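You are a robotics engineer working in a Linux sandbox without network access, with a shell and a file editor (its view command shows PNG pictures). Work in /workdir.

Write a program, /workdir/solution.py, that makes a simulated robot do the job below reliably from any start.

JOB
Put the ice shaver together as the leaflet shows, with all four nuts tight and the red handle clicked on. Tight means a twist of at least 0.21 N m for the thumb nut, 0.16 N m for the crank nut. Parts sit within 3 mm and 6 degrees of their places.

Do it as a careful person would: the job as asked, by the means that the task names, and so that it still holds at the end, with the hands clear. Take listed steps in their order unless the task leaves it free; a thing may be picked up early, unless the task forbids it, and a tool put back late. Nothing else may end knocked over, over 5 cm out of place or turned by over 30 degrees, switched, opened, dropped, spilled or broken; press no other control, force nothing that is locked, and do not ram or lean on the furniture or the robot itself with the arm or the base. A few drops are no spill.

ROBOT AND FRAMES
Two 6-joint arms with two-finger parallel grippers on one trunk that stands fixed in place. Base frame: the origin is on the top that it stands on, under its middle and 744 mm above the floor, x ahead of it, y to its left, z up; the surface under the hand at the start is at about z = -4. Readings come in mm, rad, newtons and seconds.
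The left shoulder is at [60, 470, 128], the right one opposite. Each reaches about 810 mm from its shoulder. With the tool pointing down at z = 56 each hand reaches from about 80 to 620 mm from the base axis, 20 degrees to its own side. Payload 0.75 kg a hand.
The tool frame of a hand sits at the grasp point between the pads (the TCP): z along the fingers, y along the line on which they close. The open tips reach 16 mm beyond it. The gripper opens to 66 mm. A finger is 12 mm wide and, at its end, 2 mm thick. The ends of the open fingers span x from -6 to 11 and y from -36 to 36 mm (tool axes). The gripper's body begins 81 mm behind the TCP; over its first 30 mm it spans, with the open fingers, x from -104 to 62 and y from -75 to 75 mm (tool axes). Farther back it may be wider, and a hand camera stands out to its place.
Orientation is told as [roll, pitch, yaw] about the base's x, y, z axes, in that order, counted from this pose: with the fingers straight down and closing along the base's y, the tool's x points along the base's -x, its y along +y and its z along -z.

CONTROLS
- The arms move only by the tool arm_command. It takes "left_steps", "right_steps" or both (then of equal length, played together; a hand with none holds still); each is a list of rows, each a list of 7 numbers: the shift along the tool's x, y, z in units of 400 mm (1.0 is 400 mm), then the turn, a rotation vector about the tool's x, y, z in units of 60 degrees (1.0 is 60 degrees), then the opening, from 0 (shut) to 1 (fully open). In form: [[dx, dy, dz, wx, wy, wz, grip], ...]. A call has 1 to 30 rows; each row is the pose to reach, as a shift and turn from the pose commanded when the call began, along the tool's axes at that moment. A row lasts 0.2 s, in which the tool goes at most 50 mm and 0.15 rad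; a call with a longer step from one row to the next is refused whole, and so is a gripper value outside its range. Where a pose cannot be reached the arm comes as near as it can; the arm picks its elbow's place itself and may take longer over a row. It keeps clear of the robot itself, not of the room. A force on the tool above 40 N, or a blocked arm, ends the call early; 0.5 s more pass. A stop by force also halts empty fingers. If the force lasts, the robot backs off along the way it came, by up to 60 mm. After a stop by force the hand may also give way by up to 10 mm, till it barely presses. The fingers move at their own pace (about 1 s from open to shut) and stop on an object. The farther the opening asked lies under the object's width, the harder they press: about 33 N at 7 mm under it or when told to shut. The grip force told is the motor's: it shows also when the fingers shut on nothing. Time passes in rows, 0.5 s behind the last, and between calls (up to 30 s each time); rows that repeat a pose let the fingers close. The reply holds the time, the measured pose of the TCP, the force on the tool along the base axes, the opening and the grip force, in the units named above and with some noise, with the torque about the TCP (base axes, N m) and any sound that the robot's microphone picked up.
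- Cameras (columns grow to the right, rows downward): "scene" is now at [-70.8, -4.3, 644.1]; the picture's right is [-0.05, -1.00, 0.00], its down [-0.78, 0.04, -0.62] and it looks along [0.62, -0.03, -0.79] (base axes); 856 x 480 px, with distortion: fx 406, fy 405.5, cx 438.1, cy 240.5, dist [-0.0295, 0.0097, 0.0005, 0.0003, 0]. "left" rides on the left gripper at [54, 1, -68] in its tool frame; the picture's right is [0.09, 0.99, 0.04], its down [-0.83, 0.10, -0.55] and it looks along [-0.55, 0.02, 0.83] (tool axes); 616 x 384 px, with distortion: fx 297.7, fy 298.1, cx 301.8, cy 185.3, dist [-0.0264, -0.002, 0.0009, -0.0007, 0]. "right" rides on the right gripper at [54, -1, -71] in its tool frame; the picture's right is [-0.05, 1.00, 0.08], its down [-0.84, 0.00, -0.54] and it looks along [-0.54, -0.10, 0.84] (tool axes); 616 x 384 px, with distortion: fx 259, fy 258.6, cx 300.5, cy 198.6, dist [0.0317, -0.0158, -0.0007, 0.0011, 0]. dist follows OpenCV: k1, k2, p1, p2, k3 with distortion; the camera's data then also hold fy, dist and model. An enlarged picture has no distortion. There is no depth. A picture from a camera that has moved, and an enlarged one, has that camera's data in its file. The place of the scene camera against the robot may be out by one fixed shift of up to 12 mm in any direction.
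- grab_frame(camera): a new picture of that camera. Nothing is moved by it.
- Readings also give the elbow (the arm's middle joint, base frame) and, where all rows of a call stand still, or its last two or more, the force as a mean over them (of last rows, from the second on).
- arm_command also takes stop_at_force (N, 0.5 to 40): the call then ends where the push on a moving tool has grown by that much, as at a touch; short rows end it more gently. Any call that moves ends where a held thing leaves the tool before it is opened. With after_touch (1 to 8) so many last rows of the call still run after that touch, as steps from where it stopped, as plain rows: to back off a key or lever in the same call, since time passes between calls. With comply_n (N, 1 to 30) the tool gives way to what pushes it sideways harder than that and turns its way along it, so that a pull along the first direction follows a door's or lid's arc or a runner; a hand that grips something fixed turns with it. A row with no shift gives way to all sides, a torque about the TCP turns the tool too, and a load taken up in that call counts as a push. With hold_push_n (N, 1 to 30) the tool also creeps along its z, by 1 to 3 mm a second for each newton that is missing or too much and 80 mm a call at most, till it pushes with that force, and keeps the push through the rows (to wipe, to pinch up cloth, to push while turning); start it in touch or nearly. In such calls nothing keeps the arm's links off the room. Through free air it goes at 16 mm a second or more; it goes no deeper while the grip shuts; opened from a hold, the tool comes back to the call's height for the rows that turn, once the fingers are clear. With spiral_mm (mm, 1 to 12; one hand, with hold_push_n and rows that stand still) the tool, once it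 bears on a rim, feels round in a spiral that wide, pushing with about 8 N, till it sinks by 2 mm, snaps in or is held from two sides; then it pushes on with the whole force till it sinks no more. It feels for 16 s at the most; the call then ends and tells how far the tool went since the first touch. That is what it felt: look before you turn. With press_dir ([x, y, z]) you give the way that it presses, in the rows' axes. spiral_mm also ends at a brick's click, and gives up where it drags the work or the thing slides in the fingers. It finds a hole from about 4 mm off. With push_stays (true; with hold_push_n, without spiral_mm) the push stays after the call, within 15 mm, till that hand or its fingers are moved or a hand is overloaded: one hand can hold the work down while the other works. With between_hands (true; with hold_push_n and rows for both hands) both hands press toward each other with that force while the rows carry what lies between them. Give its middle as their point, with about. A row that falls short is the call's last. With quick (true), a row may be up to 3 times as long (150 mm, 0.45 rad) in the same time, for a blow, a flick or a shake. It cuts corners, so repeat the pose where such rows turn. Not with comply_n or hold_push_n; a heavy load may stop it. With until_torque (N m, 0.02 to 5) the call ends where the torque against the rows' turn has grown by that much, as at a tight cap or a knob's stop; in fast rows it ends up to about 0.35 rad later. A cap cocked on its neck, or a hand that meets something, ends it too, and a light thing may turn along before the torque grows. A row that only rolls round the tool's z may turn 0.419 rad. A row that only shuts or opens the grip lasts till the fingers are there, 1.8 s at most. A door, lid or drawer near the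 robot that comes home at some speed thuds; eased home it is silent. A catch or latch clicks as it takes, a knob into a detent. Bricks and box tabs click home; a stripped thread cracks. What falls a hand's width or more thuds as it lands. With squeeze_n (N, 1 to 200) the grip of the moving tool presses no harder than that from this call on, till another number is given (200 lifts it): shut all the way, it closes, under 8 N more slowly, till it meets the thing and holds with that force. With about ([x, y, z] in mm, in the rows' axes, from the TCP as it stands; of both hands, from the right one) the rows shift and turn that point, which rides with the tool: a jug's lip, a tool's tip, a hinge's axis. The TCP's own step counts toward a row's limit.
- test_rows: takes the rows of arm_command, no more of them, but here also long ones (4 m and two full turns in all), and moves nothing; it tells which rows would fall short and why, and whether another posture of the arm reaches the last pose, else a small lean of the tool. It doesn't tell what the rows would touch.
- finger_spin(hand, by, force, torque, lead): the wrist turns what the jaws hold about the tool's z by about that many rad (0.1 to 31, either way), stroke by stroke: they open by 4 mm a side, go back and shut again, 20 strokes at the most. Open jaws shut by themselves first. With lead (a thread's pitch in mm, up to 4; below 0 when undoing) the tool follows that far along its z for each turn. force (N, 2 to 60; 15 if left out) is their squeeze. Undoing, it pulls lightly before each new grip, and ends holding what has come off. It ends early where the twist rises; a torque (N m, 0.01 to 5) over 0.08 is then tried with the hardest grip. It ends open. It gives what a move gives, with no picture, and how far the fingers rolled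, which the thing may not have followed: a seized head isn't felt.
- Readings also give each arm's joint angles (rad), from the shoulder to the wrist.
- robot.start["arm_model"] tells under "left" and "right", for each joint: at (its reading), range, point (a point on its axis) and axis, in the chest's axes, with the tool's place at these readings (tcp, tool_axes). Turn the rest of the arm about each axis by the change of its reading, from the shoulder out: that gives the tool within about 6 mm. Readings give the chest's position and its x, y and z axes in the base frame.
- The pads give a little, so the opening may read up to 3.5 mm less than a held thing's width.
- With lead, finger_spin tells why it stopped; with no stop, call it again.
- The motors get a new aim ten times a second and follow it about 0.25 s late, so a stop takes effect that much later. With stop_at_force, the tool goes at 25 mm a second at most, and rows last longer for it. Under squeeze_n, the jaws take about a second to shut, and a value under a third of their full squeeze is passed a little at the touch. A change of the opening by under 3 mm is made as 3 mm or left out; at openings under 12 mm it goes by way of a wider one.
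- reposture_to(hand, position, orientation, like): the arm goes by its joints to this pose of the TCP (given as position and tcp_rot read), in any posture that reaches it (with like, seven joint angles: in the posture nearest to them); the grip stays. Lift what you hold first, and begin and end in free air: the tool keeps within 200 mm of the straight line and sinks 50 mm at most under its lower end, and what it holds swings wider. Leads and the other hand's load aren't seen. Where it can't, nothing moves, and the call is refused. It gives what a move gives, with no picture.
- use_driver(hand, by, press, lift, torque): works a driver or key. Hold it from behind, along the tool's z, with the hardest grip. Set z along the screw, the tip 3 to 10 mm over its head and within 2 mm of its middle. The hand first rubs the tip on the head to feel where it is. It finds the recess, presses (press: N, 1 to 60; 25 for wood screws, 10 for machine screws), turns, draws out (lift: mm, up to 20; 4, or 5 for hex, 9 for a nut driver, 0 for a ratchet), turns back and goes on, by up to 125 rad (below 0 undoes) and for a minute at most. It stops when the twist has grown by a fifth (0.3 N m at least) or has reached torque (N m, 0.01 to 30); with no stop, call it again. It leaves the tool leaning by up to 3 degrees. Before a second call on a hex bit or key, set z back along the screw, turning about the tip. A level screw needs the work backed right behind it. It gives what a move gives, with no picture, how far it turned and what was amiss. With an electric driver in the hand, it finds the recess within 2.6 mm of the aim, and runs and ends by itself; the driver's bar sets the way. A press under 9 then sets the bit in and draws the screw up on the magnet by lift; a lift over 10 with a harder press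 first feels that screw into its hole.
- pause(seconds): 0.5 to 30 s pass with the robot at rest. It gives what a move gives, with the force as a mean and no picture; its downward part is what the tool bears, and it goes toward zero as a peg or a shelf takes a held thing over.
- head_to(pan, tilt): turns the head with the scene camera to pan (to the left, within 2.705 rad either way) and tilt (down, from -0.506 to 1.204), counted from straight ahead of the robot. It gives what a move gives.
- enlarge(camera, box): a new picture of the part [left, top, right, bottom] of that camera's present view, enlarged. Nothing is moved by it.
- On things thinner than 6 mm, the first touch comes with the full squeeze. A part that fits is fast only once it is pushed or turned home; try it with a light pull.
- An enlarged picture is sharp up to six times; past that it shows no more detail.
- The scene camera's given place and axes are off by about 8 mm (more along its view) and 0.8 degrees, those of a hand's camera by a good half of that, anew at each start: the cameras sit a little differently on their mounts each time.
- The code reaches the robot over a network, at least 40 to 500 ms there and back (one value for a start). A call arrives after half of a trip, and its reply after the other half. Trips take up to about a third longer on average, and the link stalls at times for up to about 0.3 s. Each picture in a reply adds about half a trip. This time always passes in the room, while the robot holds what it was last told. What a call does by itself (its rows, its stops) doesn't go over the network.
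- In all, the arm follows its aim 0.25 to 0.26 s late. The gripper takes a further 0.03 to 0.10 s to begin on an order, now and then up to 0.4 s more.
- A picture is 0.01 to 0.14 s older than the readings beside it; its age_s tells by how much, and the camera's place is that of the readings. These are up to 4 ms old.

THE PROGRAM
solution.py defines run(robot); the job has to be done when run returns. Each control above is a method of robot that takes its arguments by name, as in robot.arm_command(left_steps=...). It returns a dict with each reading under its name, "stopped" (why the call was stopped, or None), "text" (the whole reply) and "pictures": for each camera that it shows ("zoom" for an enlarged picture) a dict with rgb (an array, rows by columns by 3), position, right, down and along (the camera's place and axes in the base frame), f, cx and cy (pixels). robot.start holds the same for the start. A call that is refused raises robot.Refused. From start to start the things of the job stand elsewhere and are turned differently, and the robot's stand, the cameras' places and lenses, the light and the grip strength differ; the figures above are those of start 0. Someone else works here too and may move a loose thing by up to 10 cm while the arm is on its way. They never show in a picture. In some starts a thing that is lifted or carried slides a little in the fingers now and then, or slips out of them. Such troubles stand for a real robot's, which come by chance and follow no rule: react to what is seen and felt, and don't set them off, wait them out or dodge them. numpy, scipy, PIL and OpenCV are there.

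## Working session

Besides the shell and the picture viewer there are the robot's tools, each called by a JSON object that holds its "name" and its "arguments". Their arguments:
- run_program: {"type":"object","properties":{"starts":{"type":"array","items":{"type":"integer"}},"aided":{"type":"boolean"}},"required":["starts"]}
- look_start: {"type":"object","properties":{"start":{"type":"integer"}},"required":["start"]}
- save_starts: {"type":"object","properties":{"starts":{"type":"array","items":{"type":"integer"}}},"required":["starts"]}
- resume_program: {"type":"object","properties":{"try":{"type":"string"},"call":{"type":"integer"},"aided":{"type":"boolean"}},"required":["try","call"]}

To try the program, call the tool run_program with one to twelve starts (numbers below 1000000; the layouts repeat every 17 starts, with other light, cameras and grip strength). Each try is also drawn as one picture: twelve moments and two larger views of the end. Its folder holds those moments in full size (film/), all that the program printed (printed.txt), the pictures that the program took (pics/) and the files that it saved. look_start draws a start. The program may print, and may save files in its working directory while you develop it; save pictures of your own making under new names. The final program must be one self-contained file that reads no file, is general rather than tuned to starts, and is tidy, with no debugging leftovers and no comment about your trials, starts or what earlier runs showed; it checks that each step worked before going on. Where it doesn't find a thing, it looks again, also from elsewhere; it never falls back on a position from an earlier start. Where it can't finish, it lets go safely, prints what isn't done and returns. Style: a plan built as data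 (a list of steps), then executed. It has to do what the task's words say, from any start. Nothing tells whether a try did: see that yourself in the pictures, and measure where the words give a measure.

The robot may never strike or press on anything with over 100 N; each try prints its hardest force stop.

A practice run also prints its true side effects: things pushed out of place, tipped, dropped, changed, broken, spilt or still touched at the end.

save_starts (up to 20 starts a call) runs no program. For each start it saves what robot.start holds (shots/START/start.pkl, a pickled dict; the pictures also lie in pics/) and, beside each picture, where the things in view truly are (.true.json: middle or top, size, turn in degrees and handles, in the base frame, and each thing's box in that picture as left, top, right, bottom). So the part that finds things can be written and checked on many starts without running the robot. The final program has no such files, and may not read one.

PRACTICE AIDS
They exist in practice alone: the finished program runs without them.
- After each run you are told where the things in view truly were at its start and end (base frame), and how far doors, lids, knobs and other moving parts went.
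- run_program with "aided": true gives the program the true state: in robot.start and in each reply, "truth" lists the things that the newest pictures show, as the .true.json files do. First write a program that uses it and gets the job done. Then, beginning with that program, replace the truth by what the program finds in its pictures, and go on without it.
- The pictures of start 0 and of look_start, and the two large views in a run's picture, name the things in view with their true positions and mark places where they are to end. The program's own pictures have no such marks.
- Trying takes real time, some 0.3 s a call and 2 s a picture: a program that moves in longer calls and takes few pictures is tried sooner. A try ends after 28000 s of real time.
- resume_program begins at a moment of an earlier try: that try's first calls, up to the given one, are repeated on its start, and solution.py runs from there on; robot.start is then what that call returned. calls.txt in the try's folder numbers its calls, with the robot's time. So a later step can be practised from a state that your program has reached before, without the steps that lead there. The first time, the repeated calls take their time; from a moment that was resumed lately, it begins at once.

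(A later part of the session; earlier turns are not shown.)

```bash
cd /workdir; sed -n 331,640p src/70_fitter*; cat src/80_plan*
```

```text
            self.look_in_place(place)
        if place not in self.mounted:
            if empty:
                self.fetch(place)
            self.snaps = sum(hand.snaps for hand in self.hands)
            self.insert(place)
            hand = self.grasp.hand
            if place.finish:
                place.finish(self, hand, place)
            self.mounted[place] = hand.held
            self.release(hand, self.bench.base)
        self.inspect(self.grasp.hand, place, self.mounted[place])

    # pressing

    def press_home(self, place, top, gap):
        """Presses on the top of a push-fit part with both fingertips, gap apart, until it is home."""
        hand, part = self.right, self.mounted[place]
        way = part.p - hand.linkage.shoulder
        points = gripper_points(gap * part.size)

        def goal(height):
            T = tool_pose(self.seat(place)[:3, 3] + UP * (top * part.size + height), yaw, tilt)
            return T @ pose(FINGERTIP - corner)

        self.make_way(hand)
        for tilt, aside in product(np.radians([0, 10, 20, 30, 40]), (0, 0.5, -0.5)):
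            yaw, corner = np.arctan2(way[1], way[0]) + aside, FINGERTIP + (5 * (tilt > 0), 0, 0)
            high = hand.joints_for(goal(35))
            if hand.linkage.allows(high) and high[2] > 0.5 and self.clearance(hand, points, goal(2), [part]) > 1:
                break
        else:
            raise Trouble(f"the {part.kind} is out of reach")
        hand.grip(gap * part.size + 8)
        self.travel(hand, self.within_reach(hand, goal(30)))
        height = self.inspect(hand, place, part)
        hand.line_to(goal(height + 5), 7)
        hand.trim(goal(0), corner, 0.8)
        hand.grip(gap * part.size)
        hand.dip(goal(height), corner)
        drift = np.zeros(3)
        for force in range(3, 61, 3):
            target = goal(hand.above(goal(0), corner) - 1.5)
            hand.press(pose(-drift) @ target, corner, force)
            drift += (carry(hand.T, corner) - carry(target, corner)) * (0.5, 0.5, 0)
            height = hand.above(goal(0), corner)
            note(False, "press", force, carry(hand.T, corner) - carry(goal(0), corner), hand.force)
            if height < -5 or hand.force[2] > (24 if height < 1 else 32):
                break
        hand.ease()
        self.lift(hand, 25)
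        if self.inspect(hand, place, part) > 1.5:
            raise Trouble(f"the {part.kind} does not go home")

    # screwing

    def on_thread(self, part):
        return "nut" in part.kind and any(other.gap([part.p + UP]) < 0 for other in self.bench.shaver())

    def can_hold(self, hand, part, T):
        q = hand.joints_for(raised(T, 10))
        room = self.clearance(hand, gripper_points(opening_for(part, 4)), T, [part])
        return hand.linkage.allows(q) and hand.linkage.allows(hand.joints_for(T)) and q[2] > 0.5 and room > 1

    def stroke_for(self, hand, part, at):
        """The most upright long stroke with which this hand can turn a nut."""
        way = at - hand.linkage.shoulder
        yaws = np.arctan2(way[1], way[0]) + span(2.6, 0.1)
        for least, tilt in product((18, 8), np.radians(np.arange(0, 43, 6))):
            runs, count = label([self.can_hold(hand, part, holding_pose(part, at, yaw, tilt)) for yaw in yaws])
            run = max((yaws[runs == k + 1] for k in range(count)), key=len, default=[])
            if len(run) > least and hand.linkage.allows(hand.joints_for(raised(holding_pose(part, at, run.mean(), tilt), 35))):
                return Stroke(tilt, run[-1], run[0])
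        raise Trouble(f"the {part.kind} cannot be turned")

    def twist(self, hand, axis, start, angle, drop=0.0, push=0.0):
        """Turns the tool from the pose start clockwise about an upright axis."""
        count = int(abs(angle) / (0.25 if lean_of(start) > np.pi - 0.07 else 0.12)) + 1
        poses = [twisted(start, axis, angle * share, drop * share) for share in np.arange(1, count + 1) / count]
        hand.follow([hand.bearing(hand.joints_for(T), FINGERTIP, push) for T in [start] * 2 * (push > 0) + poses], quick=True)
        return poses[-1]

    def start_thread(self, hand, place):
        """Gives the held nut a first part of a turn."""
        axis = self.seat(place)[:3, 3]
        for angle in (2.0, 1.5, 1.0, 0.5):
            if all(self.can_hold(hand, hand.held, twisted(hand.T, axis, share * angle)) for share in (0.3, 0.6, 1)):
                self.twist(hand, axis, hand.T, angle, self.LEAD * angle + 1)
                return

    def tighten(self, hand, axis, T, angle, torque, push):
        """Turns a nut by up to angle with a firm grip, feeling after each small step. Tells the most twist it felt."""
        readings, felt = [], [0.0]
        for _ in range(4):
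            T, angle = self.twist(hand, axis, T, 0.04), angle - 0.04
            readings.append(hand.twisting())
        idle = np.mean(readings)
        hand.grip(0)
        while angle > 0 and felt[-1] < torque and len(felt) < 60:
            if self.pinch:
                self.lean_on_crank()
            step = np.clip((torque + idle - readings[-1]) / 3, 0.03, 0.1)
            T, angle = self.twist(hand, axis, T, step, 0, push), angle - step
            readings.append(hand.twisting())
            felt.append(np.median(readings[-3:]) - idle)
            note(False, "felt", angle, readings[-1] - idle, idle, *((self.pinch.force, hand.reply["left_wrist_force"][2]) if self.pinch else ()))
        return max(felt)

    def screw(self, place, torque, push=0.0, overrun=0.0):
        """Runs a nut down to its seat in quick strokes, bearing on it by push, then tightens it by feel.

        Where the thread may turn along, the quick strokes go on by the angle overrun. Where the fingers slip
        before the torque is reached, four fifths of it, felt in two strokes, will do.
        """
        hand, part = self.right, self.mounted[place]
        self.make_way(hand)
        stroke = self.stroke_for(hand, part, self.seat(place)[:3, 3])
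        whole, expected, firm = stroke.first - stroke.last, np.inf, 0
        note(False, "stroke", np.degrees(stroke))

        def grip_at(yaw):
            return holding_pose(part, np.r_[self.seat(place)[:2, 3], part.p[2]], yaw, stroke.tilt)

        hand.grip(opening_for(part, 4))
        self.travel(hand, self.within_reach(hand, raised(grip_at(stroke.first - whole / 2), 32)))
        self.inspect(hand, place, part)
        hand.line_to(grip_at(stroke.first - whole / 2), 7)
        for _ in range(int(80 / whole) + 3):
            hand.ease()
            hand.grip(opening_for(part, 4))
            angle = wrap(stroke.first - facing(hand.T) - 2.8) + 2.8
            self.twist(hand, self.seat(place)[:3, 3], grip_at(stroke.first - angle), -angle)
            height = self.inspect(hand, place, part)
            if height > max(expected, 0) + 2.5:
                break
            axis, start = self.seat(place)[:3, 3], grip_at(stroke.first)
            hand.trim(start, FINGERTIP, 1.2)
            free = max(height - 0.5, 0) / self.LEAD
            angle = min(whole, free + overrun)
            if angle > min(1.2, 0.9 * whole) and not firm:
                hand.grip(0, 200 if push else 8)
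                self.twist(hand, axis, start, angle, self.LEAD * angle, push)
                part.T = raised(part.T, -self.LEAD * min(angle, free))
                overrun -= max(angle - free, 0)
            else:
                felt = self.tighten(hand, axis, start, whole, torque, 0.7 * push)
                firm += felt > 0.8 * torque
                if felt >= torque or firm == 2:
                    self.back_off(hand, part)
                    if self.inspect(hand, place, part) < 2.5:
                        return
                    break
            expected = min(expected, height) - 0.6 * self.LEAD * angle
        raise Trouble(f"the {part.kind} does not come tight")

    # the crank

    def find_crank(self, hand):
        """Finds which way the crank points, since it turns freely with the shaft."""
        crank = self.bench.fitted("crank")
        views, start, tries = self.pictures(hand, crank.p), crank.T, []
        for angle in span(np.pi, 0.035):
            crank.T = twisted(start, start[:3, 3], angle)
            tries.append((self.seen(views, crank, 3.0).sum(), crank.T))
        crank.T = max(tries, key=lambda item: item[0])[1]
        ranges = [0, 0, 0, 0, span(0.06, 0.02), span(0.06, 0.02)]
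        seen = self.adjust(views, crank, crank, [0.5, 0.5, 0.1, 0.01, 0.02, 0.03], ranges)
        note(False, "crank", seen, yaw_of(crank.world()) * 57.3, lean_of(crank.world()) * 57.3, tr(hand.robot, "k arm"))
        if seen.max() < self.SEEN:
            raise Trouble("the crank is not seen")
        return crank

    def pinch_handle(self):
        """Takes the handle and the crank under it between the level fingers of the left hand."""
        hand, handle, crank = self.left, self.bench.fitted("handle"), self.bench.fitted("crank")
        points, way = gripper_points(OPEN), handle.p - hand.linkage.shoulder

        def goal(back):
            T = tool_pose(crank.to_world((*PIN, 28)), yaw, np.pi / 2)
            return pose(carry(T, FINGERTIP), T[:3, :3] @ turn(UP * roll)) @ pose((-2, 0, -4 - back))

        self.park(self.right)
        for roll, aside in product((np.pi / 2, -np.pi / 2), (-0.6, -0.75, -0.9, -0.45, -0.3, 0.45, 0.6)):
            yaw = np.arctan2(way[1], way[0]) + aside
            if all(hand.linkage.allows(hand.joints_for(goal(back)))
                   and self.clearance(hand, points, goal(back), [crank, handle]) > 10 for back in (0, 70)):
                break
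        else:
            raise Trouble("the handle is out of reach")
        hand.grip(OPEN)
        self.watcher = None
        self.travel(hand, goal(70))
        self.localise(hand)
        handle.attach(crank)
        self.find_crank(hand)
        hand.line_to(goal(32), 6)
        self.find_crank(hand)
        self.pinch = Pinch(hand.q, 0.0)
        hand.line_to(goal(0), 6)
        for _ in range(2):
            miss = hand.p - goal(0)[:3, 3]
            note(False, "at handle", miss)
            if norm(miss) > 2:
                hand.line_to(pose(-0.3 * miss) @ goal(0), 3)
        hand.grip(0)
        note(False, "pinched", hand.width / handle.size, hand.reply["left_grip_force"])
        self.pinch, self.watcher = Pinch(hand.q, 0.0), hand
        if abs(hand.width - 50.5 * handle.size) > 4:
            raise Trouble("the fingers missed the handle")

    def click_handle(self):
        """Squeezes the handle onto the crank, which is too loosely borne to be pressed on."""
        self.pinch_handle()
        if sum(hand.snaps for hand in self.hands) == self.snaps:
            raise Trouble("the handle does not click")

    def lean_on_crank(self):
        """Leans a little harder on the handle, toward the foot of the shaft, so that the crank binds on the shaft."""
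        self.pinch = Pinch(self.pinch.q, min(self.pinch.force + 0.7, 26))
        way = unit(self.bench.fitted("pusher").p + UP * 8 - self.left.p)
        self.left.push(self.pinch.q, way * self.pinch.force)

    def let_go_of_crank(self):
        hand = self.left
        hand.ease()
        hand.grip(OPEN)
        hand.line_to(hand.T @ pose((0, 0, -60)), 8)
        self.pinch = None

    def screw_crank_nut(self, place, torque, crank_place):
        """Tightens the nut on the loose shaft with the handle held, and leaves the crank pointing the right way."""
        if not self.pinch:
            self.pinch_handle()
        self.screw(place, torque, 14, 6 * np.pi)
        self.left.ease()
        crank = self.find_crank(self.right)
        astray = wrap(yaw_of(crank.world()) - yaw_of(self.seat(crank_place)))
        if 0.03 < abs(astray) < 0.5:
            self.left.line_to(twisted(self.left.T, crank.p, astray), 3)
        self.let_go_of_crank()

    # setbacks and the end

    def put_aside(self, hand):
        """Stands the held part on a bare place of the table."""
        part = hand.held
        for spot, aside in product(list(islice(self.spots(), 4)), (0, 0.5, -0.5)):
            way = spot - hand.linkage.shoulder
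            yaw = np.arctan2(way[1], way[0]) + aside
            T = carrying_pose(part, upright(spot), yaw)
            if np.isfinite(self.stance(hand, part, T, 35, 4)):
                return self.set_down(hand, upright(spot), yaw)
        raise Trouble(f"there is no room for the {part.kind}")

    def clear_hands(self):
        """Takes both hands away from the work; what is held firmly and not yet fitted is kept."""
        for hand in self.hands:
            if hand.held and (not self.holds(hand, hand.held) or self.on_thread(hand.held)):
                self.bench.parts.remove(hand.held)
                hand.held = None
            hand.ease()
            if not hand.held and hand.opening == 0:
                hand.grip(hand.width + 9)
        if self.pinch:
            self.let_go_of_crank()
        for hand in sorted(self.hands, key=lambda hand: hand is not self.watcher):
            self.park(hand)

    def recover(self, afresh):
        """Frees the hands and finds everything again; afresh, a held part is also put down to be taken anew."""
        self.clear_hands()
        if self.bench.base:
            self.bench.review(self.left.bodies + self.right.bodies)
        for hand in self.hands:
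            if afresh and hand.held:
                self.put_aside(hand)
                self.park(hand)

    def stand_back(self):
        """Clears the hands and makes sure that the shaver still stands as it was built."""
        self.clear_hands()
        view = self.bench.head.close(self.bench.base.p + UP * 130, (230, 130))
        for kind in ("head", "crank", "crank nut", "handle"):
            part = self.bench.fitted(kind)
            fit(self.sights([view], [part]), [Loose(part, [1.5, 1.5, 0.5, 0.02, 0.02, 0.05])], (7, 4, 2))
            note(True, "end", kind, self.seen([view], part), lean_of(part.world()) * 57.3)
            if self.seen([view], part)[0] < 0.25:
                raise Trouble(f"the {kind} is not seen in its place")


# ---------------------------------------------------------------- the plan

# A part sits at a height over its support. On its way down it passes gates: (what guides it, height over the seat).
# It comes to rest that far over the seat, or higher by its play, and may get a finishing move before it is let go.
Place = namedtuple("Place", "kind at support height gates rest play finish yaw", defaults=(0, 2, None, 0.0))
Step = namedtuple("Step", "name action arguments")

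AXIS = (0.0, 0.0)
LEGS = [Place("leg", at, "base", 15, (("base", 102),)) for at in RODS]
THUMB_NUTS = [Place("thumb nut", at, "deck", 8, (("base", 14),), 6.5, 5, Fitter.start_thread) for at in RODS]
CUP = Place("cup", AXIS, "base", 16.3, (("base", 4),))
DECK = Place("deck", AXIS, "base", 95, (("base", 22),))
DISC = Place("disc", AXIS, "deck", 8, (("deck", 18),))
CHAMBER = Place("chamber", AXIS, "disc", 3, (("deck", 15),))
PUSHER = Place("pusher", AXIS, "disc", 8.6, (("chamber", 56), ("chamber", 48)))
HEAD = Place("head", AXIS, "chamber", 55.2, (("pusher", 64), ("chamber", 7)))
BUSH = Place("bush", AXIS, "head", 9, (("pusher", 55), ("pusher", 26), ("head", 13)), 10)
CRANK = Place("crank", AXIS, "pusher", 84, (("pusher", 29), ("pusher", 18)), yaw=np.radians(-120))
HANDLE = Place("handle", PIN, "crank", 10, (("crank", 18),), 1)
CRANK_NUT = Place("crank nut", AXIS, "pusher", 104.4, (("pusher", 9),), 5.5, 3)

# The twists to be felt lie over the 0.21 and 0.16 N m that are asked, by the noise of the reading and,
# for the crank nut, by what its collar loses on the crank.
THUMB_TWIST = 0.31
CRANK_TWIST = 0.45
TRIES = 6

PLAN = [
    Step("find the parts", Fitter.get_bearings, ()),
    Step("put the cup into the base", Fitter.mount, (CUP,)),
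    *[Step(f"put leg {n} over its rod", Fitter.mount, (leg,)) for n, leg in enumerate(LEGS, 1)],
    Step("put the deck onto the legs", Fitter.mount, (DECK,)),
    *[step for n, nut in enumerate(THUMB_NUTS, 1) for step in (
        Step(f"put thumb nut {n} onto its rod", Fitter.mount, (nut,)),
        Step(f"tighten thumb nut {n}", Fitter.screw, (nut, THUMB_TWIST)))],
    Step("put the grating disc into the deck", Fitter.mount, (DISC,)),
    Step("put the chamber onto the disc", Fitter.mount, (CHAMBER,)),
    Step("put the pusher into the chamber", Fitter.mount, (PUSHER,)),
    Step("put the head onto the chamber", Fitter.mount, (HEAD,)),
    Step("put the bush into the head", Fitter.mount, (BUSH,)),
    Step("press the bush home", Fitter.press_home, (BUSH, 23, 20)),
    Step("put the crank onto the shaft", Fitter.mount, (CRANK,)),
    Step("put the crank nut onto the shaft", Fitter.mount, (CRANK_NUT,)),
    Step("put the handle onto the crank", Fitter.mount, (HANDLE,)),
    Step("click the handle on", Fitter.click_handle, ()),
    Step("tighten the crank nut", Fitter.screw_crank_nut, (CRANK_NUT, CRANK_TWIST, CRANK)),
    Step("take the hands clear and look the shaver over", Fitter.stand_back, ()),
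]


def attempt(fitter, step):
    """Carries out a step, looking again after each setback. Tells whether it got done."""
    for setbacks in range(TRIES):
        try:
            if setbacks:
                fitter.recover(afresh=setbacks % 2 == 0)
            step.action(fitter, *step.arguments)
            keep(fitter, step.name)
            return True
        except Trouble as trouble:
            print(f"{step.name}: {trouble}")
            note(True, "TROUBLE", step.name, trouble, [f.name for f in traceback.extract_tb(trouble.__traceback__)][1:], keep(fitter, "trouble"))
    return False


def run(robot):
    fitter, steps = Fitter(robot), list(PLAN)
    while steps and attempt(fitter, steps[0]):
        steps.pop(0)
    if steps:
        attempt(fitter, Step("let go safely", Fitter.recover, (True,)))
        print("Not done:", "; ".join(step.name for step in steps))
    else:
        print("The ice shaver is put together.")
```

```bash
cd /workdir; cat exp/harness.py exp/probe.py exp/r.py dev/load.py dev/t.py dev/sub.py dev/dry.py; ls runs | tail -30
```

```text
import resource, pickle, time, os, traceback
np.set_printoptions(legacy='1.25', precision=2, suppress=True, linewidth=220)
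DEG = np.array([1, 1, 1, 57.3, 57.3, 57.3])
CALLS = [0]
def note(loud, *a): print('*' if loud else ' ', f'[{CALLS[0]}]', *[round(float(x), 2) if isinstance(x, float) else x for x in a], file=open('notes.txt', 'a'))
def shown(views, traces, loose):
    ims = []
    for v in views:
        im = v.rgb.clip(0, 255).astype(np.uint8); k = 500 / im.shape[0]; im = cv2.resize(im, None, fx=k, fy=k)
        for (w, b), t in traces.items():
            if w is v:
                for u, m in zip(t.u, t.match):
                    cv2.circle(im, tuple(np.rint(((u + .5) * k - .5) * 8).astype(int).tolist()), 7, (0, 255, 0) if m > .3 else (255, 0, 255), -1, cv2.LINE_AA, 3)
        ims.append(im)
    cv2.imwrite(f'o{CALLS[0]:04d}.jpg', np.hstack(ims)[..., ::-1], [cv2.IMWRITE_JPEG_QUALITY, 75])
    big = [l for l in loose if np.abs(step_between(l.mean, l.frame.T) * DEG).max() > 2]
    if big: note(True, '  fit', ' '.join(f"{getattr(l.frame, 'side', getattr(l.frame, 'kind', 'pinch'))}{(step_between(l.mean, l.frame.T) * DEG).round(1)}" for l in big))
class Proxy:
    def __init__(s, robot): s.robot = robot; s.start = robot.start; s.Refused = robot.Refused; s.truth = None
    def __getattr__(s, name):
        def call(**k):
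            CALLS[0] += 1
            r = getattr(s.robot, name)(**k)
            if r.get('truth'): s.truth = r['truth']; print(CALLS[0], [(t['name'][-9:], *t['centre'][:2], t['yaw'], t['tilt'], t['foot_top_z']) for t in s.truth], file=open('truth.txt', 'a'))
            text = r.get('text', '')
            lines = [l for l in text.split('\n') if l and not l.startswith(('left_', 'right_', 'chest', 'head', 't:')) and 'joints allow' not in l and 'stops so far' not in l]
            if name in ('grab_frame', 'enlarge'): lines = [l for l in lines if 'sound' in l or 'heard' in l]
            if lines: note(True, '!!', name, lines)
            return r
        return call
def keep(job, name):
    class P(pickle.Pickler):
        def persistent_id(s, o):
            if isinstance(o, Proxy): return ('robot', '')
            if isinstance(o, type) and globals().get(o.__name__) is o: return ('class', o.__name__)
            if isinstance(o, Shape):
                for k, v in SHAPES.items():
                    if v is o: return ('shape', k)
            if isinstance(o, Looks): return ('looks', [k for k, v in LOOKS.items() if v is o][0])
            if isinstance(o, Place): return ('place', (o.kind, o.at))
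            if isinstance(o, np.ndarray) and o.size > 100000: return ('none', '')
    P(open(f'state{CALLS[0]}.pkl', 'wb')).dump(job); note(False, '=== STATE', name, 't', max(h.reply['t'] for h in job.hands), 'cpu', round(time.process_time()), 'MB', resource.getrusage(0).ru_maxrss // 1000)
def restore(robot, path):
    class U(pickle.Unpickler):
        def persistent_load(s, p): return {'robot': lambda: robot, 'none': lambda: None, 'class': lambda: globals()[p[1]], 'shape': lambda: SHAPES[p[1]], 'looks': lambda: LOOKS[p[1]],
            'place': lambda: [t.arguments[0] for t in PLAN if t.arguments and t.arguments[0][:2] == p[1]][0]}[p[0]]()
    CALLS[0] = int(path.split('state')[-1][:-4])
    return U(open(path, 'rb')).load()

_send = Hand.send
def send(s, aims, **o):
    q0, a0 = s.q, s.aim
    try: _send(s, aims, **o)
    finally: print(CALLS[0], s.side, len(aims), 'tip', carry(s.T, FINGERTIP).round(1), 'q', s.q, 'lag', ((s.aim - s.q) * 1000).round(0), 'F', s.force, s.torque, s.width, 't', s.reply['t'], traceback.extract_stack()[-2].name, file=open('moves.txt', 'a'))
Hand.send = send
def tr(robot,*names): return [(t['name'][-6:], *t['centre'][:2], t['yaw'], t['tilt'], t['foot_top_z']) for t in robot.truth or [] if any(n in t['name'] for n in names)]
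def rel(hand):
    if not hand.robot.truth: return ''
    hand.view(); t={x['name']:x for x in hand.robot.truth}
    g=lambda n,k: t[n][k] if n in t else np.nan
    return ((g('crank nut','yaw')-g('spiked pusher','yaw')+180)%360-180, g('spiked pusher','yaw'), g('crank arm','yaw'), [g(n,'tilt') for n in ('spiked pusher','crank arm','ice chamber')])
_run = run
def run(robot):
    try: _run(Proxy(robot))
    except Exception: note(True, 'CRASH', traceback.format_exc()[-600:])
def resume(robot, path, first, last=None, recover=False, fix=None):
    robot = Proxy(robot); F = restore(robot, '/workdir/runs/' + path)
    names = [s.name for s in PLAN]; at = lambda w: next(i for i, n in enumerate(names) if w in n)
    try:
        if fix: fix(F)
        if recover: F.recover(False)
        for step in PLAN[at(first):at(last) + 1 if last else None]:
            if not attempt(F, step): break
    except Exception: note(True, 'CRASH', traceback.format_exc()[-600:])
    return F
_screw, _tighten = Fitter.screw, Fitter.tighten
class Probed(Exception): pass
def seat_probe(self, hand, axis, T, angle, torque, push):
    r0 = rel(hand)[0]
    T = self.twist(hand, axis, T, 1.0); hand.grip(0)
    for _ in range(4): self.lean_on_crank()
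    T = self.twist(hand, axis, T, -0.85, 0, 6); r1 = rel(hand)[0]
    self.pinch = Pinch(self.pinch.q, 0.0); self.left.send([self.pinch.q]); self.left.grip(OPEN); rs = []
    for _ in range(6):
        T = self.twist(hand, axis, T, 0.2, 0, 9); rs.append((rel(hand)[0], round(hand.twisting(), 2)))
    note(True, 'PROBE tight at', r0, 'undone to', r1, 'free', rs)
    self.back_off(hand, self.bench.fitted('crank nut')); self.let_go_of_crank()
    raise Probed()
def screw(self, place, torque, push=0.0, overrun=0.0):
    _screw(self, place, torque, push, overrun)
    if push and self.right.robot.truth and not getattr(self, 'probed', 0):
        self.probed = 1; Fitter.tighten = seat_probe
        try: _screw(self, place, torque, push, 0)
        except Probed: pass
        finally: Fitter.tighten = _tighten
        self.pinch_handle(); _screw(self, place, torque, push, 0)
        note(True, 'PROBE again tight at', rel(self.right)[0])
Fitter.screw = screw
def probe(self, hand, axis, T, angle, torque, push):
    def log(tag):
        r = rel(hand); note(False, 'probe', tag, round(np.degrees(facing(hand.T))), hand.twisting(), r[0], r[1])
    idle = []
    for s in range(4):
        T = self.twist(hand, axis, T, 0.04); idle.append(hand.twisting())
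    hand.grip(0); angle -= 0.16; n = 0
    while n < 2:
        if angle < 0.8: return False
        T = self.twist(hand, axis, T, 0.1); angle -= 0.1
        n = n + 1 if hand.twisting() - np.mean(idle) > 0.1 else 0
    note(False, 'probe idle', np.mean(idle))
    for rep in range(2):
        T = self.twist(hand, axis, T, -0.5); log('back')
        for k in range(16):
            T = self.twist(hand, axis, T, 0.045); log('do')
    raise RuntimeError('end')
def run(robot):
    F = resume(robot, '049_start14/state561.pkl', 'grating disc', 'pusher into')
    try:
        attempt(F, Step('nut', Fitter.mount, (CRANK_NUT,)))
        hand, pusher = F.left, F.bench.fitted('pusher')
        F.park(F.right); hand.grip(40); F.watcher = None
        way = pusher.p - hand.linkage.shoulder; yaw = np.arctan2(way[1], way[0])
        goal = lambda back: tool_pose(pusher.to_world((0, 0, 72)), yaw + 0.5, 1.4) @ pose((0, 0, 8 - back))
        F.travel(hand, goal(50)); F.localise(hand); hand.line_to(goal(22), 6); F.localise(hand); hand.line_to(goal(0), 6); hand.grip(0)
        note(False, 'probe pinch', hand.width); F.watcher = hand
        keep(F, 'shaft')
        Fitter.tighten = probe
        F.screw(CRANK_NUT, 0.3, 0, 0.7)
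    except Exception: note(True, 'CRASH', traceback.format_exc()[-400:])
import glob,os
exec(''.join(open(p).read() for p in sorted(glob.glob('/workdir/src/*.py')))+open('/workdir/exp/harness.py').read())
def note(loud,*a): print(*a)
exec(open('/workdir/dev/load.py').read())
F=restore(None,'/workdir/runs/052_start11/state1134.pkl')
for p in F.bench.loose(): print(p.kind,p.p.round())
part=F.bench.loose('thumb nut')[0]; hand=F.right; place=THUMB_NUTS[2]
seat=raised(F.seat(place),9.5); rise=F.headroom(place)-9.5
print([F.bench.trays[1].to_own(part.p)])
for tilt in (0,10,20,30):
    print(tilt,'put',[round(F.stance(hand,part,holding_pose(part,seat[:3,3],np.radians(y),np.radians(tilt)),rise,4),1) for y in range(-90,180,30)])
    pts=gripper_points(opening_for(part,6),opening_for(part,1))
    print(tilt,'room',[round(F.clearance(hand,pts,holding_pose(part,part.p,np.radians(y),np.radians(tilt)),[part]),1) for y in range(-90,105,15)])
def sub(p,*pairs):
    import glob
    p=glob.glob('/workdir/src/'+p+'*')[0] if '/' not in p else p
    s=open(p).read()
    for a,b in pairs:
        assert a in s,a; s=s.replace(a,b)
    open(p,'w').write(s)
def cut(p,a,b,new):
    import glob
    p=glob.glob('/workdir/src/'+p+'*')[0] if '/' not in p else p
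    s=open(p).read(); i=s.index(a); j=s.index(b,i+1) if b else len(s)
    open(p,'w').write(s[:i]+new+s[j:])
exec(open('/workdir/dev/tools.py').read())
import json,traceback
DEG=np.ones(6); LOG=[]
def note(loud,*a): LOG.append(a)
shown=keep=tr=rel=lambda *a: None
class R: Refused=KeyError
def world(i,seed=0,jitter=0):
    rng=np.random.default_rng(seed*100+i)
    R.start=pickle.load(open(f'shots/{i}/start.pkl','rb')); F=Fitter(R); B=F.bench
    T=json.load(open(f'shots/{i}/pics/000_scene.true.json'))['things']; s=B.size=T[0]['size'][2]/117.3; B.table=T[0]['foot_top_z'][0]
    B.parts=[Part(*true_pose(t,s),s) for t in T if t['name'] in NAMES]; B.base=B.parts[0]
    g=lambda k:[p for p in B.parts if p.kind==k]
    nut=min(g('thumb nut')+g('crank nut'),key=lambda p:p.p[1]); c=g('crank')[0]
    B.parts.append(Part('handle',upright(nut.p+c.T[:3,0]*60*s+(8,0,0)),s))
    shift=np.r_[rng.uniform(-1,1,2)*jitter,0]
    for p in B.parts: p.T[:3,3]+=shift
    for name,side,k in (('left tray',1,'leg'),('right tray',-1,'crank')):
        P=np.array([p.p for p in B.parts if side*(p.p[1]-B.base.p[1])>0]); m=(P.min(0)+P.max(0))/2; B.trays.append(Body(SHAPES[name],upright((*m[:2],B.table)),s))
    if i<12:
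        w=pickle.load(open(f'runs/008_start{i}/log.pkl','rb'))['wide']
    else: w=R.start['pictures']['scene']
    B.head.T=pose(shift)@camera_pose(w); v=View(w,B.head); B.head.wide=lambda: v
    fit([(v,B.parts,B.parts)],[Loose(B.head,[10]*3+[.02]*3)],(8,5,3,2,1.2)); LOG.clear(); B.find_trays([]); F.trays=[(l[1].round(2),l[2][:2].round()) for l in LOG]
    for h in F.hands:
        if seed: h.errors[:6]=rng.uniform(-.06,.06,6)*(1,.3,.3,1,1,1); h.errors[18:21]=rng.normal(0,6,3)
        h.T=h.predict(h.q,h.errors); h.F=F
    F.stat=dict(calls=0,elbow=0,room=(99,'')); return F
def send(h,aims,**o):
    F=h.F; F.stat['calls']+=1
    for q in aims:
        if h.side=='right': F.stat['elbow']=max(F.stat['elbow'],round(-h.linkage.upper*np.sin(q[1])*np.sin(q[0])))
    if CHECK and len(aims)>1:
        for q in aims[::-2]:
            c=F.clearance(h,gripper_points(h.width),h.predict(q,h.errors),[p for p in F.bench.parts if F.kinds and p.kind in F.kinds and norm(p.middle-h.predict(q,h.errors)[:3,3])<75])
            F.stat['room']=min(F.stat['room'],(round(c,1),F.step[:22]+' '+h.side+' '+'/'.join(f.name for f in traceback.extract_stack()[-6:-3])))
    h.aim=aims[-1]; h.moved_to(h.linkage.forward(h.aim))
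    for f,s in zip(h.fingers,(1,-1)): f.T=pose((0,s*h.width/2,0))
CHECK=True
Hand.send=send; Hand.follow=send
def grip(h,o,squeeze=0):
    h.opening=min(o,OPEN); h.width=h.opening or (50.5 if h.F.pinch and h is h.F.left else HOLDS[h.F.kinds[0]].width)*h.F.bench.size; h.snaps+=1
Hand.grip=grip; Hand.trim=lambda *a: None; Hand.dip=lambda h,g,p: h.send([h.joints_for(g)]); Hand.press=lambda h,g,p,f: setattr(h,'force',UP*40)
Fitter.localise=lambda *a: True; Fitter.look_at=Fitter.look_in_hand=Fitter.find_camera=lambda *a,**k: None; Fitter.holds=lambda *a: True
Bench.survey=Bench.rescale=Bench.review=lambda *a: None; Bench.is_bare=lambda *a: True; Fitter.tighten=lambda *a: True
Fitter.find_crank=lambda F,h: F.bench.fitted('crank')
def inspect(F,h,place,part):
    if part.kind=='bush' and 'press' in F.step: part.T=inverse(F.bench.base.T)@F.seat(place)
    return part.p[2]-F.seat(place)[2,3]
Fitter.inspect=inspect
_pick=Fitter.pick
def pick(F,part,g): F.out.append(f"{part.kind[:2] if ' ' not in part.kind else part.kind[0]+'n'}:{g.hand.side[0].upper()}{g.tilt*57.3:.0f}"); _pick(F,part,g)
Fitter.pick=pick
def dry(F):
    F.out=[]
    for st in PLAN[:-1]:
        F.step=st.name; F.kinds=[st.arguments[0].kind] if st.arguments else []
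        if 'click' in st.name or 'en the crank' in st.name: F.kinds+=['handle','crank']
        LOG.clear()
        try: st.action(F,*st.arguments)
        except Trouble as t:
            F.out.append(f"<<{st.name}: {t} {[f.name for f in traceback.extract_tb(t.__traceback__)][2:]}>>"); F.pinch=None
            for h in F.hands: h.held=None; h.send([h.joints_for(pose(h.linkage.shoulder+(240,0,140),DOWN))])
            F.watcher=None
            if st.action is Fitter.mount and st.arguments[0] not in F.mounted:
                pl=st.arguments[0]; p=sorted([p for p in F.bench.parts if p.kind==pl.kind and p.parent is not F.bench.base],key=lambda p:p.parent is None)[0]; p.parent=None; p.T=F.seat(pl); p.attach(F.bench.base); F.mounted[pl]=p
        F.out+=['s%.0f/%.0f'%(a[1][0],a[1][1]-a[1][2]) for a in LOG if a[0]=='stroke']
if __name__=='__main__' and sys.argv[0].endswith('dry.py'):
    seed,jit=int(sys.argv[1]),float(sys.argv[2])
    for i in map(int,sys.argv[3:]):
        t=time.time(); F=world(i,seed,jit); dry(F); print(i,*(F.out if not seed else [o for o in F.out if '<<' in o]),*F.stat.values(),*([np.r_[t[0].max(),t[1]] for t in F.trays] if seed==1 else []),flush=True)
035_start16
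036_start16
037_start16
038_start16
039_start16
040_start16
041_start16
042_start16
043_start16
044_start16
045_start16
046_start16
047_start0
047_start15
047_start4
047_start7
048_start7
049_start0
049_start11
049_start13
049_start14
049_start15
049_start3
049_start4
049_start7
049_start8
050_start14
051_start14
052_start11
052_start18
```

```bash
cd /workdir; for r in runs/047_* runs/049_* runs/052_*; do echo "== $r"; grep -h -E 'TROUBLE|CRASH|gone|found' $r/notes.txt | cut -c1-190 | head -12; done; cat dev/tools.py | head -40
```

```text
== runs/047_start0
  [26] found deck 0.71 [384.15 172.28   2.48]
  [26] found head 0.71 [ 326.47 -360.46    1.91]
  [26] found disc 0.62 [ 403.56 -234.17    3.1 ]
  [26] found chamber 0.6 [273.06 128.24   0.84]
  [26] found leg 0.73 [387.51 294.18   5.11]
  [26] found leg 0.69 [316.32 332.63   5.53]
  [26] found bush 0.65 [ 342.84 -239.51    4.14]
  [26] found thumb nut 0.64 [273.28 210.97   8.95]
  [26] found crank 0.64 [ 295.48 -228.69    8.06]
  [26] found thumb nut 0.63 [ 252.14 -336.71    8.51]
  [26] found thumb nut 0.62 [259.53 259.89   8.99]
  [26] found cup 0.61 [ 400.38 -340.45    5.53]
== runs/047_start15
  [28] found head 0.72 [ 266.93 -396.84    4.07]
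  [28] found deck 0.7 [345.67 124.4    2.83]
  [28] found disc 0.61 [ 350.6  -324.3     4.59]
  [28] found chamber 0.57 [227.69  90.38   1.34]
  [28] found leg 0.74 [305.32 262.6    5.26]
  [28] found leg 0.73 [359.58 261.45   4.62]
  [28] found leg 0.72 [420.7  251.33   4.4 ]
  [28] found pusher 0.65 [ 341.8  -507.01    6.1 ]
  [28] found bush 0.64 [ 266.56 -328.5     2.93]
  [28] found crank 0.61 [ 211.23 -292.11    9.95]
  [28] found cup 0.6 [ 340.11 -409.29    5.56]
  [28] found thumb nut 0.6 [234.73 177.24   9.97]
== runs/047_start4
  [25] found head 0.71 [ 305.23 -334.63    1.34]
  [25] found deck 0.7 [377.84 187.42   2.54]
  [25] found disc 0.61 [ 410.97 -253.8     3.96]
  [25] found chamber 0.56 [ 376.52 -352.37   -0.51]
  [25] found leg 0.72 [385.62 316.16   4.48]
  [25] found leg 0.69 [279.79 330.1    3.48]
  [25] found bush 0.68 [ 335.17 -234.28    3.44]
  [25] found leg 0.68 [332.79 307.13   5.51]
  [25] found thumb nut 0.62 [ 228.58 -327.03   10.53]
  [25] found crank 0.62 [ 278.49 -210.9     8.83]
  [25] found crank nut 0.62 [225.79 220.99  13.6 ]
  [25] found thumb nut 0.61 [224.03 328.56   8.89]
== runs/047_start7
  [27] found head 0.73 [ 370.22 -418.55    3.22]
  [27] found deck 0.71 [465.85  99.37   3.34]
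  [27] found chamber 0.6 [313.48  40.32   2.35]
  [27] found disc 0.59 [ 465.85 -294.08    4.92]
  [27] found leg 0.74 [430.87 250.36   5.36]
  [27] found bush 0.71 [ 381.75 -286.85    2.92]
  [27] found leg 0.67 [491.86 238.41   5.55]
  [27] found leg 0.65 [369.49 285.62   5.46]
  [27] found thumb nut 0.63 [307.76 266.94   9.87]
  [27] found thumb nut 0.63 [291.97 192.6    8.81]
  [27] found thumb nut 0.63 [307.86 132.63   9.38]
  [27] found crank 0.62 [ 312.42 -269.63   10.59]
== runs/049_start0
  [27] found deck 0.71 [384.07 172.09   2.97]
  [27] found head 0.7 [ 326.71 -360.48    2.04]
  [27] found disc 0.62 [ 403.22 -233.94    3.96]
  [27] found chamber 0.6 [273.75 128.43   0.45]
  [27] found leg 0.7 [387.49 294.09   5.54]
  [27] found leg 0.69 [316.16 332.34   6.29]
  [27] found thumb nut 0.64 [273.5  211.05   9.12]
  [27] found bush 0.64 [ 343.25 -239.51    4.04]
  [27] found thumb nut 0.63 [ 252.96 -337.17    7.55]
  [27] found crank 0.62 [ 295.67 -228.55    8.29]
  [27] found thumb nut 0.62 [260.43 260.56   7.87]
  [27] found cup 0.61 [ 400.25 -340.12    5.99]
== runs/049_start11
  [25] found head 0.73 [ 307.8  -377.02    2.59]
  [25] found deck 0.7 [425.3  140.03   3.1 ]
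  [25] found disc 0.64 [ 373.75 -254.13    2.84]
  [25] found chamber 0.63 [ 372.36 -340.47    2.92]
  [25] found leg 0.69 [387.18 280.39   4.98]
  [25] found bush 0.68 [ 312.36 -260.14    3.6 ]
  [25] found crank nut 0.63 [287.71 245.32  10.99]
  [25] found cup 0.62 [275.11  84.62   6.99]
  [25] found leg 0.61 [465.05 283.02   3.89]
  [25] found crank 0.6 [ 244.26 -252.08    9.9 ]
  [25] found pusher 0.59 [ 386.75 -441.75    6.94]
  [25] found thumb nut 0.58 [ 222.76 -393.21   10.78]
== runs/049_start13
  [27] found head 0.72 [ 406.78 -235.19    2.25]
  [27] found deck 0.69 [383.84 185.71   2.12]
  [27] found disc 0.62 [ 319.71 -339.74    3.76]
  [27] found chamber 0.58 [ 411.34 -326.07    1.73]
  [27] found leg 0.71 [392.83 320.17   3.81]
  [27] found leg 0.7 [443.49 278.5    5.69]
  [27] found leg 0.69 [331.15 326.25   4.48]
  [27] found bush 0.66 [ 347.14 -243.52    4.27]
  [27] found thumb nut 0.64 [281.33 190.37   8.6 ]
  [27] found thumb nut 0.63 [282.23 315.12   7.29]
  [27] found thumb nut 0.63 [259.52 270.19   7.22]
  [27] found cup 0.62 [280.41 118.95   6.79]
== runs/049_start14
  [27] found head 0.74 [ 335.91 -420.93    3.53]
  [27] found deck 0.69 [424.96 126.98   2.9 ]
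  [27] found disc 0.61 [ 406.79 -283.24    3.72]
  [27] found chamber 0.61 [ 408.23 -368.4     1.49]
  [27] found leg 0.74 [322.4  266.72   5.15]
  [27] found leg 0.74 [394.5  250.28   5.53]
  [27] found crank 0.64 [ 280.28 -279.66    9.55]
  [27] found bush 0.64 [ 346.34 -290.94    4.71]
  [27] found leg 0.64 [482.42 247.51   2.48]
  [27] found thumb nut 0.64 [268.63 154.52   6.69]
  [27] found crank nut 0.63 [ 257.93 -419.69   10.49]
  [27] found thumb nut 0.63 [277.24 254.7    7.14]
== runs/049_start15
  [27] found head 0.71 [ 267.05 -397.46    3.36]
  [27] found deck 0.69 [345.42 124.14   2.5 ]
  [27] found disc 0.6 [ 350.54 -324.69    4.25]
  [27] found chamber 0.58 [227.59  90.23   1.03]
  [27] found leg 0.73 [304.91 262.75   4.95]
  [27] found leg 0.71 [358.37 261.08   5.24]
  [27] found leg 0.71 [420.43 251.57   3.85]
  [27] found bush 0.63 [ 265.46 -327.8     3.64]
  [27] found crank 0.61 [ 210.5  -291.83   10.11]
  [27] found crank nut 0.6 [ 214.14 -427.46   13.93]
  [27] found thumb nut 0.6 [226.93 223.     7.68]
  [27] found cup 0.59 [ 340.   -409.71    4.77]
== runs/049_start3
  [26] found head 0.75 [ 370.26 -412.14    3.27]
  [26] found deck 0.68 [427.69 172.37   3.32]
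  [26] found disc 0.61 [ 456.67 -296.69    6.2 ]
  [26] found chamber 0.6 [ 445.4  -380.43    3.28]
  [26] found leg 0.75 [429.6  323.79   5.09]
  [26] found leg 0.71 [383.42 328.42   5.57]
  [26] found bush 0.65 [ 379.88 -287.5     5.24]
  [26] found crank 0.64 [ 314.97 -252.13   10.63]
  [26] found thumb nut 0.61 [304.68 259.86   8.57]
  [26] found thumb nut 0.6 [290.18 311.11   9.05]
  [26] found cup 0.6 [307.65  83.08   6.29]
  [26] found crank nut 0.6 [273.81 191.91  13.59]
== runs/049_start4
  [27] found head 0.71 [ 305.03 -334.56    1.6 ]
  [27] found deck 0.7 [377.48 187.2    2.9 ]
  [27] found disc 0.6 [ 411.26 -254.12    3.54]
  [27] found chamber 0.57 [ 376.8  -352.78   -0.91]
  [27] found leg 0.69 [333.47 307.54   5.1 ]
  [27] found leg 0.68 [278.59 328.74   5.82]
  [27] found bush 0.68 [ 335.69 -234.46    3.24]
  [27] found leg 0.67 [385.71 316.08   4.79]
  [27] found crank 0.64 [ 279.35 -211.21    8.02]
  [27] found thumb nut 0.62 [ 228.55 -326.78   11.14]
  [27] found crank nut 0.61 [226.5  221.36  12.85]
  [27] found cup 0.61 [246.39 130.51   5.46]
== runs/049_start7
  [27] found head 0.73 [ 370.4  -418.75    3.65]
  [27] found deck 0.69 [466.05  99.1    3.52]
  [27] found disc 0.61 [ 466.06 -294.37    5.15]
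  [27] found chamber 0.59 [315.36  40.36   0.22]
  [27] found leg 0.71 [432.03 251.44   3.15]
  [27] found bush 0.7 [ 380.46 -286.28    3.44]
  [27] found leg 0.66 [367.34 284.64   7.15]
  [27] found thumb nut 0.64 [307.53 267.29   8.96]
  [27] found crank 0.63 [ 311.89 -269.56   10.03]
  [27] found thumb nut 0.63 [291.43 192.7    8.41]
  [27] found thumb nut 0.62 [307.75 132.93   8.22]
  [27] found leg 0.61 [491.76 238.74   4.72]
== runs/049_start8
  [27] found head 0.72 [ 393.68 -337.22    1.47]
  [27] found deck 0.72 [372.05 108.57   2.23]
  [27] found disc 0.62 [ 309.82 -405.89    4.67]
  [27] found chamber 0.59 [ 385.08 -416.81    1.73]
  [27] found leg 0.74 [304.95 227.68   4.21]
  [27] found leg 0.7 [403.73 233.04   6.2 ]
  [27] found bush 0.66 [ 308.1  -309.41    3.96]
  [27] found thumb nut 0.64 [ 238.7  -433.37    8.87]
  [27] found cup 0.64 [252.41  45.66   6.02]
  [27] found crank nut 0.63 [234.28 225.78  12.53]
  [27] found thumb nut 0.62 [223.74 132.98   7.72]
  [27] found crank 0.61 [ 271.18 -296.23    8.37]
== runs/052_start11
  [25] found head 0.74 [ 307.63 -377.04    2.77]
  [25] found deck 0.7 [425.07 139.83   3.21]
  [25] found disc 0.64 [ 373.48 -254.13    3.08]
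  [25] found chamber 0.63 [ 372.11 -340.51    3.2 ]
  [25] found leg 0.68 [387.04 280.2    5.13]
  [25] found bush 0.68 [ 312.39 -260.23    3.58]
  [25] found crank nut 0.63 [287.88 245.24  10.72]
  [25] found cup 0.62 [274.84  84.4    7.43]
  [25] found leg 0.6 [464.83 282.8    4.1 ]
  [25] found crank 0.6 [ 244.18 -252.08   10.15]
  [25] found pusher 0.59 [ 386.86 -441.99    6.82]
  [25] found thumb nut 0.59 [ 222.79 -393.4    10.67]
== runs/052_start18
  [26] found head 0.74 [ 412.76 -237.29    3.2 ]
  [26] found deck 0.71 [402.1  165.49   3.33]
  [26] found chamber 0.64 [ 390.98 -327.74    2.28]
  [26] found disc 0.61 [ 303.25 -375.73    4.24]
  [26] found leg 0.69 [309.96 322.56   4.92]
  [26] found bush 0.69 [ 336.92 -235.2     4.07]
  [26] found leg 0.67 [360.71 315.55   3.98]
  [26] found thumb nut 0.63 [ 245.66 -341.37   10.66]
  [26] found cup 0.63 [261.84  97.03   6.51]
  [26] found crank nut 0.62 [245.93 214.94  11.99]
  [26] found thumb nut 0.62 [234.77 334.76   9.75]
  [26] found crank 0.61 [ 289.21 -202.69   10.81]
import glob, pickle, time, sys
for f in sorted(glob.glob('/workdir/src/*.py')): exec(compile(open(f).read(), f, 'exec'))
np.set_printoptions(precision=2,suppress=True,linewidth=200)
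def draw(view,traces,k=2):
    im=cv2.resize(view.rgb.clip(0,255).astype(np.uint8),None,fx=k,fy=k,interpolation=cv2.INTER_CUBIC)
    for (v,b),t in traces.items():
        if v is view:
            for u,m in zip(t.u,t.match):
                cv2.circle(im,tuple(np.rint(((u+.5)*k-.5)*8).astype(int).tolist()),8,(0,255,0) if m>.3 else (255,0,255),-1,cv2.LINE_AA,3)
    return im
def save(name,ims,nc=2):
    if not isinstance(ims,list): ims=[ims]
    h=max(i.shape[0] for i in ims); w=max(i.shape[1] for i in ims); nc=min(nc,len(ims))
    W=np.zeros((h*((len(ims)+nc-1)//nc),w*nc,3),np.uint8)
    for j,i in enumerate(ims): W[j//nc*h:j//nc*h+i.shape[0],j%nc*w:j%nc*w+i.shape[1]]=i
    cv2.imwrite('/workdir/dev/'+name,W[...,::-1])
NAMES={'shaver base':'base','steel ice cup':'cup','shaver leg':'leg','shaver deck':'deck','grating disc':'disc','ice chamber':'chamber','spiked pusher':'pusher','chamber head':'head','brass bush':'bush','crank arm':'crank','thumb nut':'thumb nut','crank nut':'crank nut'}
def true_pose(t,s):
    k=NAMES[t['name']]; T=upright((*t['centre'][:2],t['foot_top_z'][0]),np.radians(t['yaw']))
    if k=='deck': T=T@pose((0,-18.5*s,0))
    if k=='crank': T=T@pose((-35.5*s,0,0))
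    return k,T
def dims(traces,kinds,bodies):
    for k in kinds:
        sh=SHAPES[k]; nr=len(sh.rings); rows={}
        for (v,b),t in traces.items():
            if b.shape is not sh or not t.count: continue
            L=b.to_own(t.P); R=b.world()[:3,:3]
            pull=np.stack([((v.project(t.P+.05*e)-v.project(t.P))*t.n).sum(1) for e in R.T],1)/.05*b.size
            for e in np.unique(t.edge):
                m=t.edge==e
                if e<nr: key=('ring',)+tuple(sh.rings[e][2:]); c=sh.rings[e][:2]
                elif e<nr+2*len(sh.walls): w=sh.walls[(e-nr)//2]; key=('wall',)+tuple(w[2:]); c=w[:2]
                elif e<nr+2*len(sh.walls)+len(sh.lines): l=sh.lines[e-nr-2*len(sh.walls)]; key=('line',)+tuple(np.r_[l].round(1).tolist()); c=None
                else: key=('dome',)+tuple(sh.domes[e-nr-2*len(sh.walls)-len(sh.lines)]); c=(0,0)
                out=unit((L[m]-[*c,0])*[1,1,0]) if c is not None else np.tile(np.cross(UP,unit(l[1]-l[0])),(m.sum(),1))
                a=(pull[m]*out).sum(1); z=pull[m][:,2]
                if key[0]=='wall': f=(L[m][:,2]-w[3])/(w[5]-w[3]); a,z=a*(1-f),a*f
                rows.setdefault(key,[]).append(np.c_[a,z,t.found[m],t.match[m]])
        for key,r in rows.items():
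```

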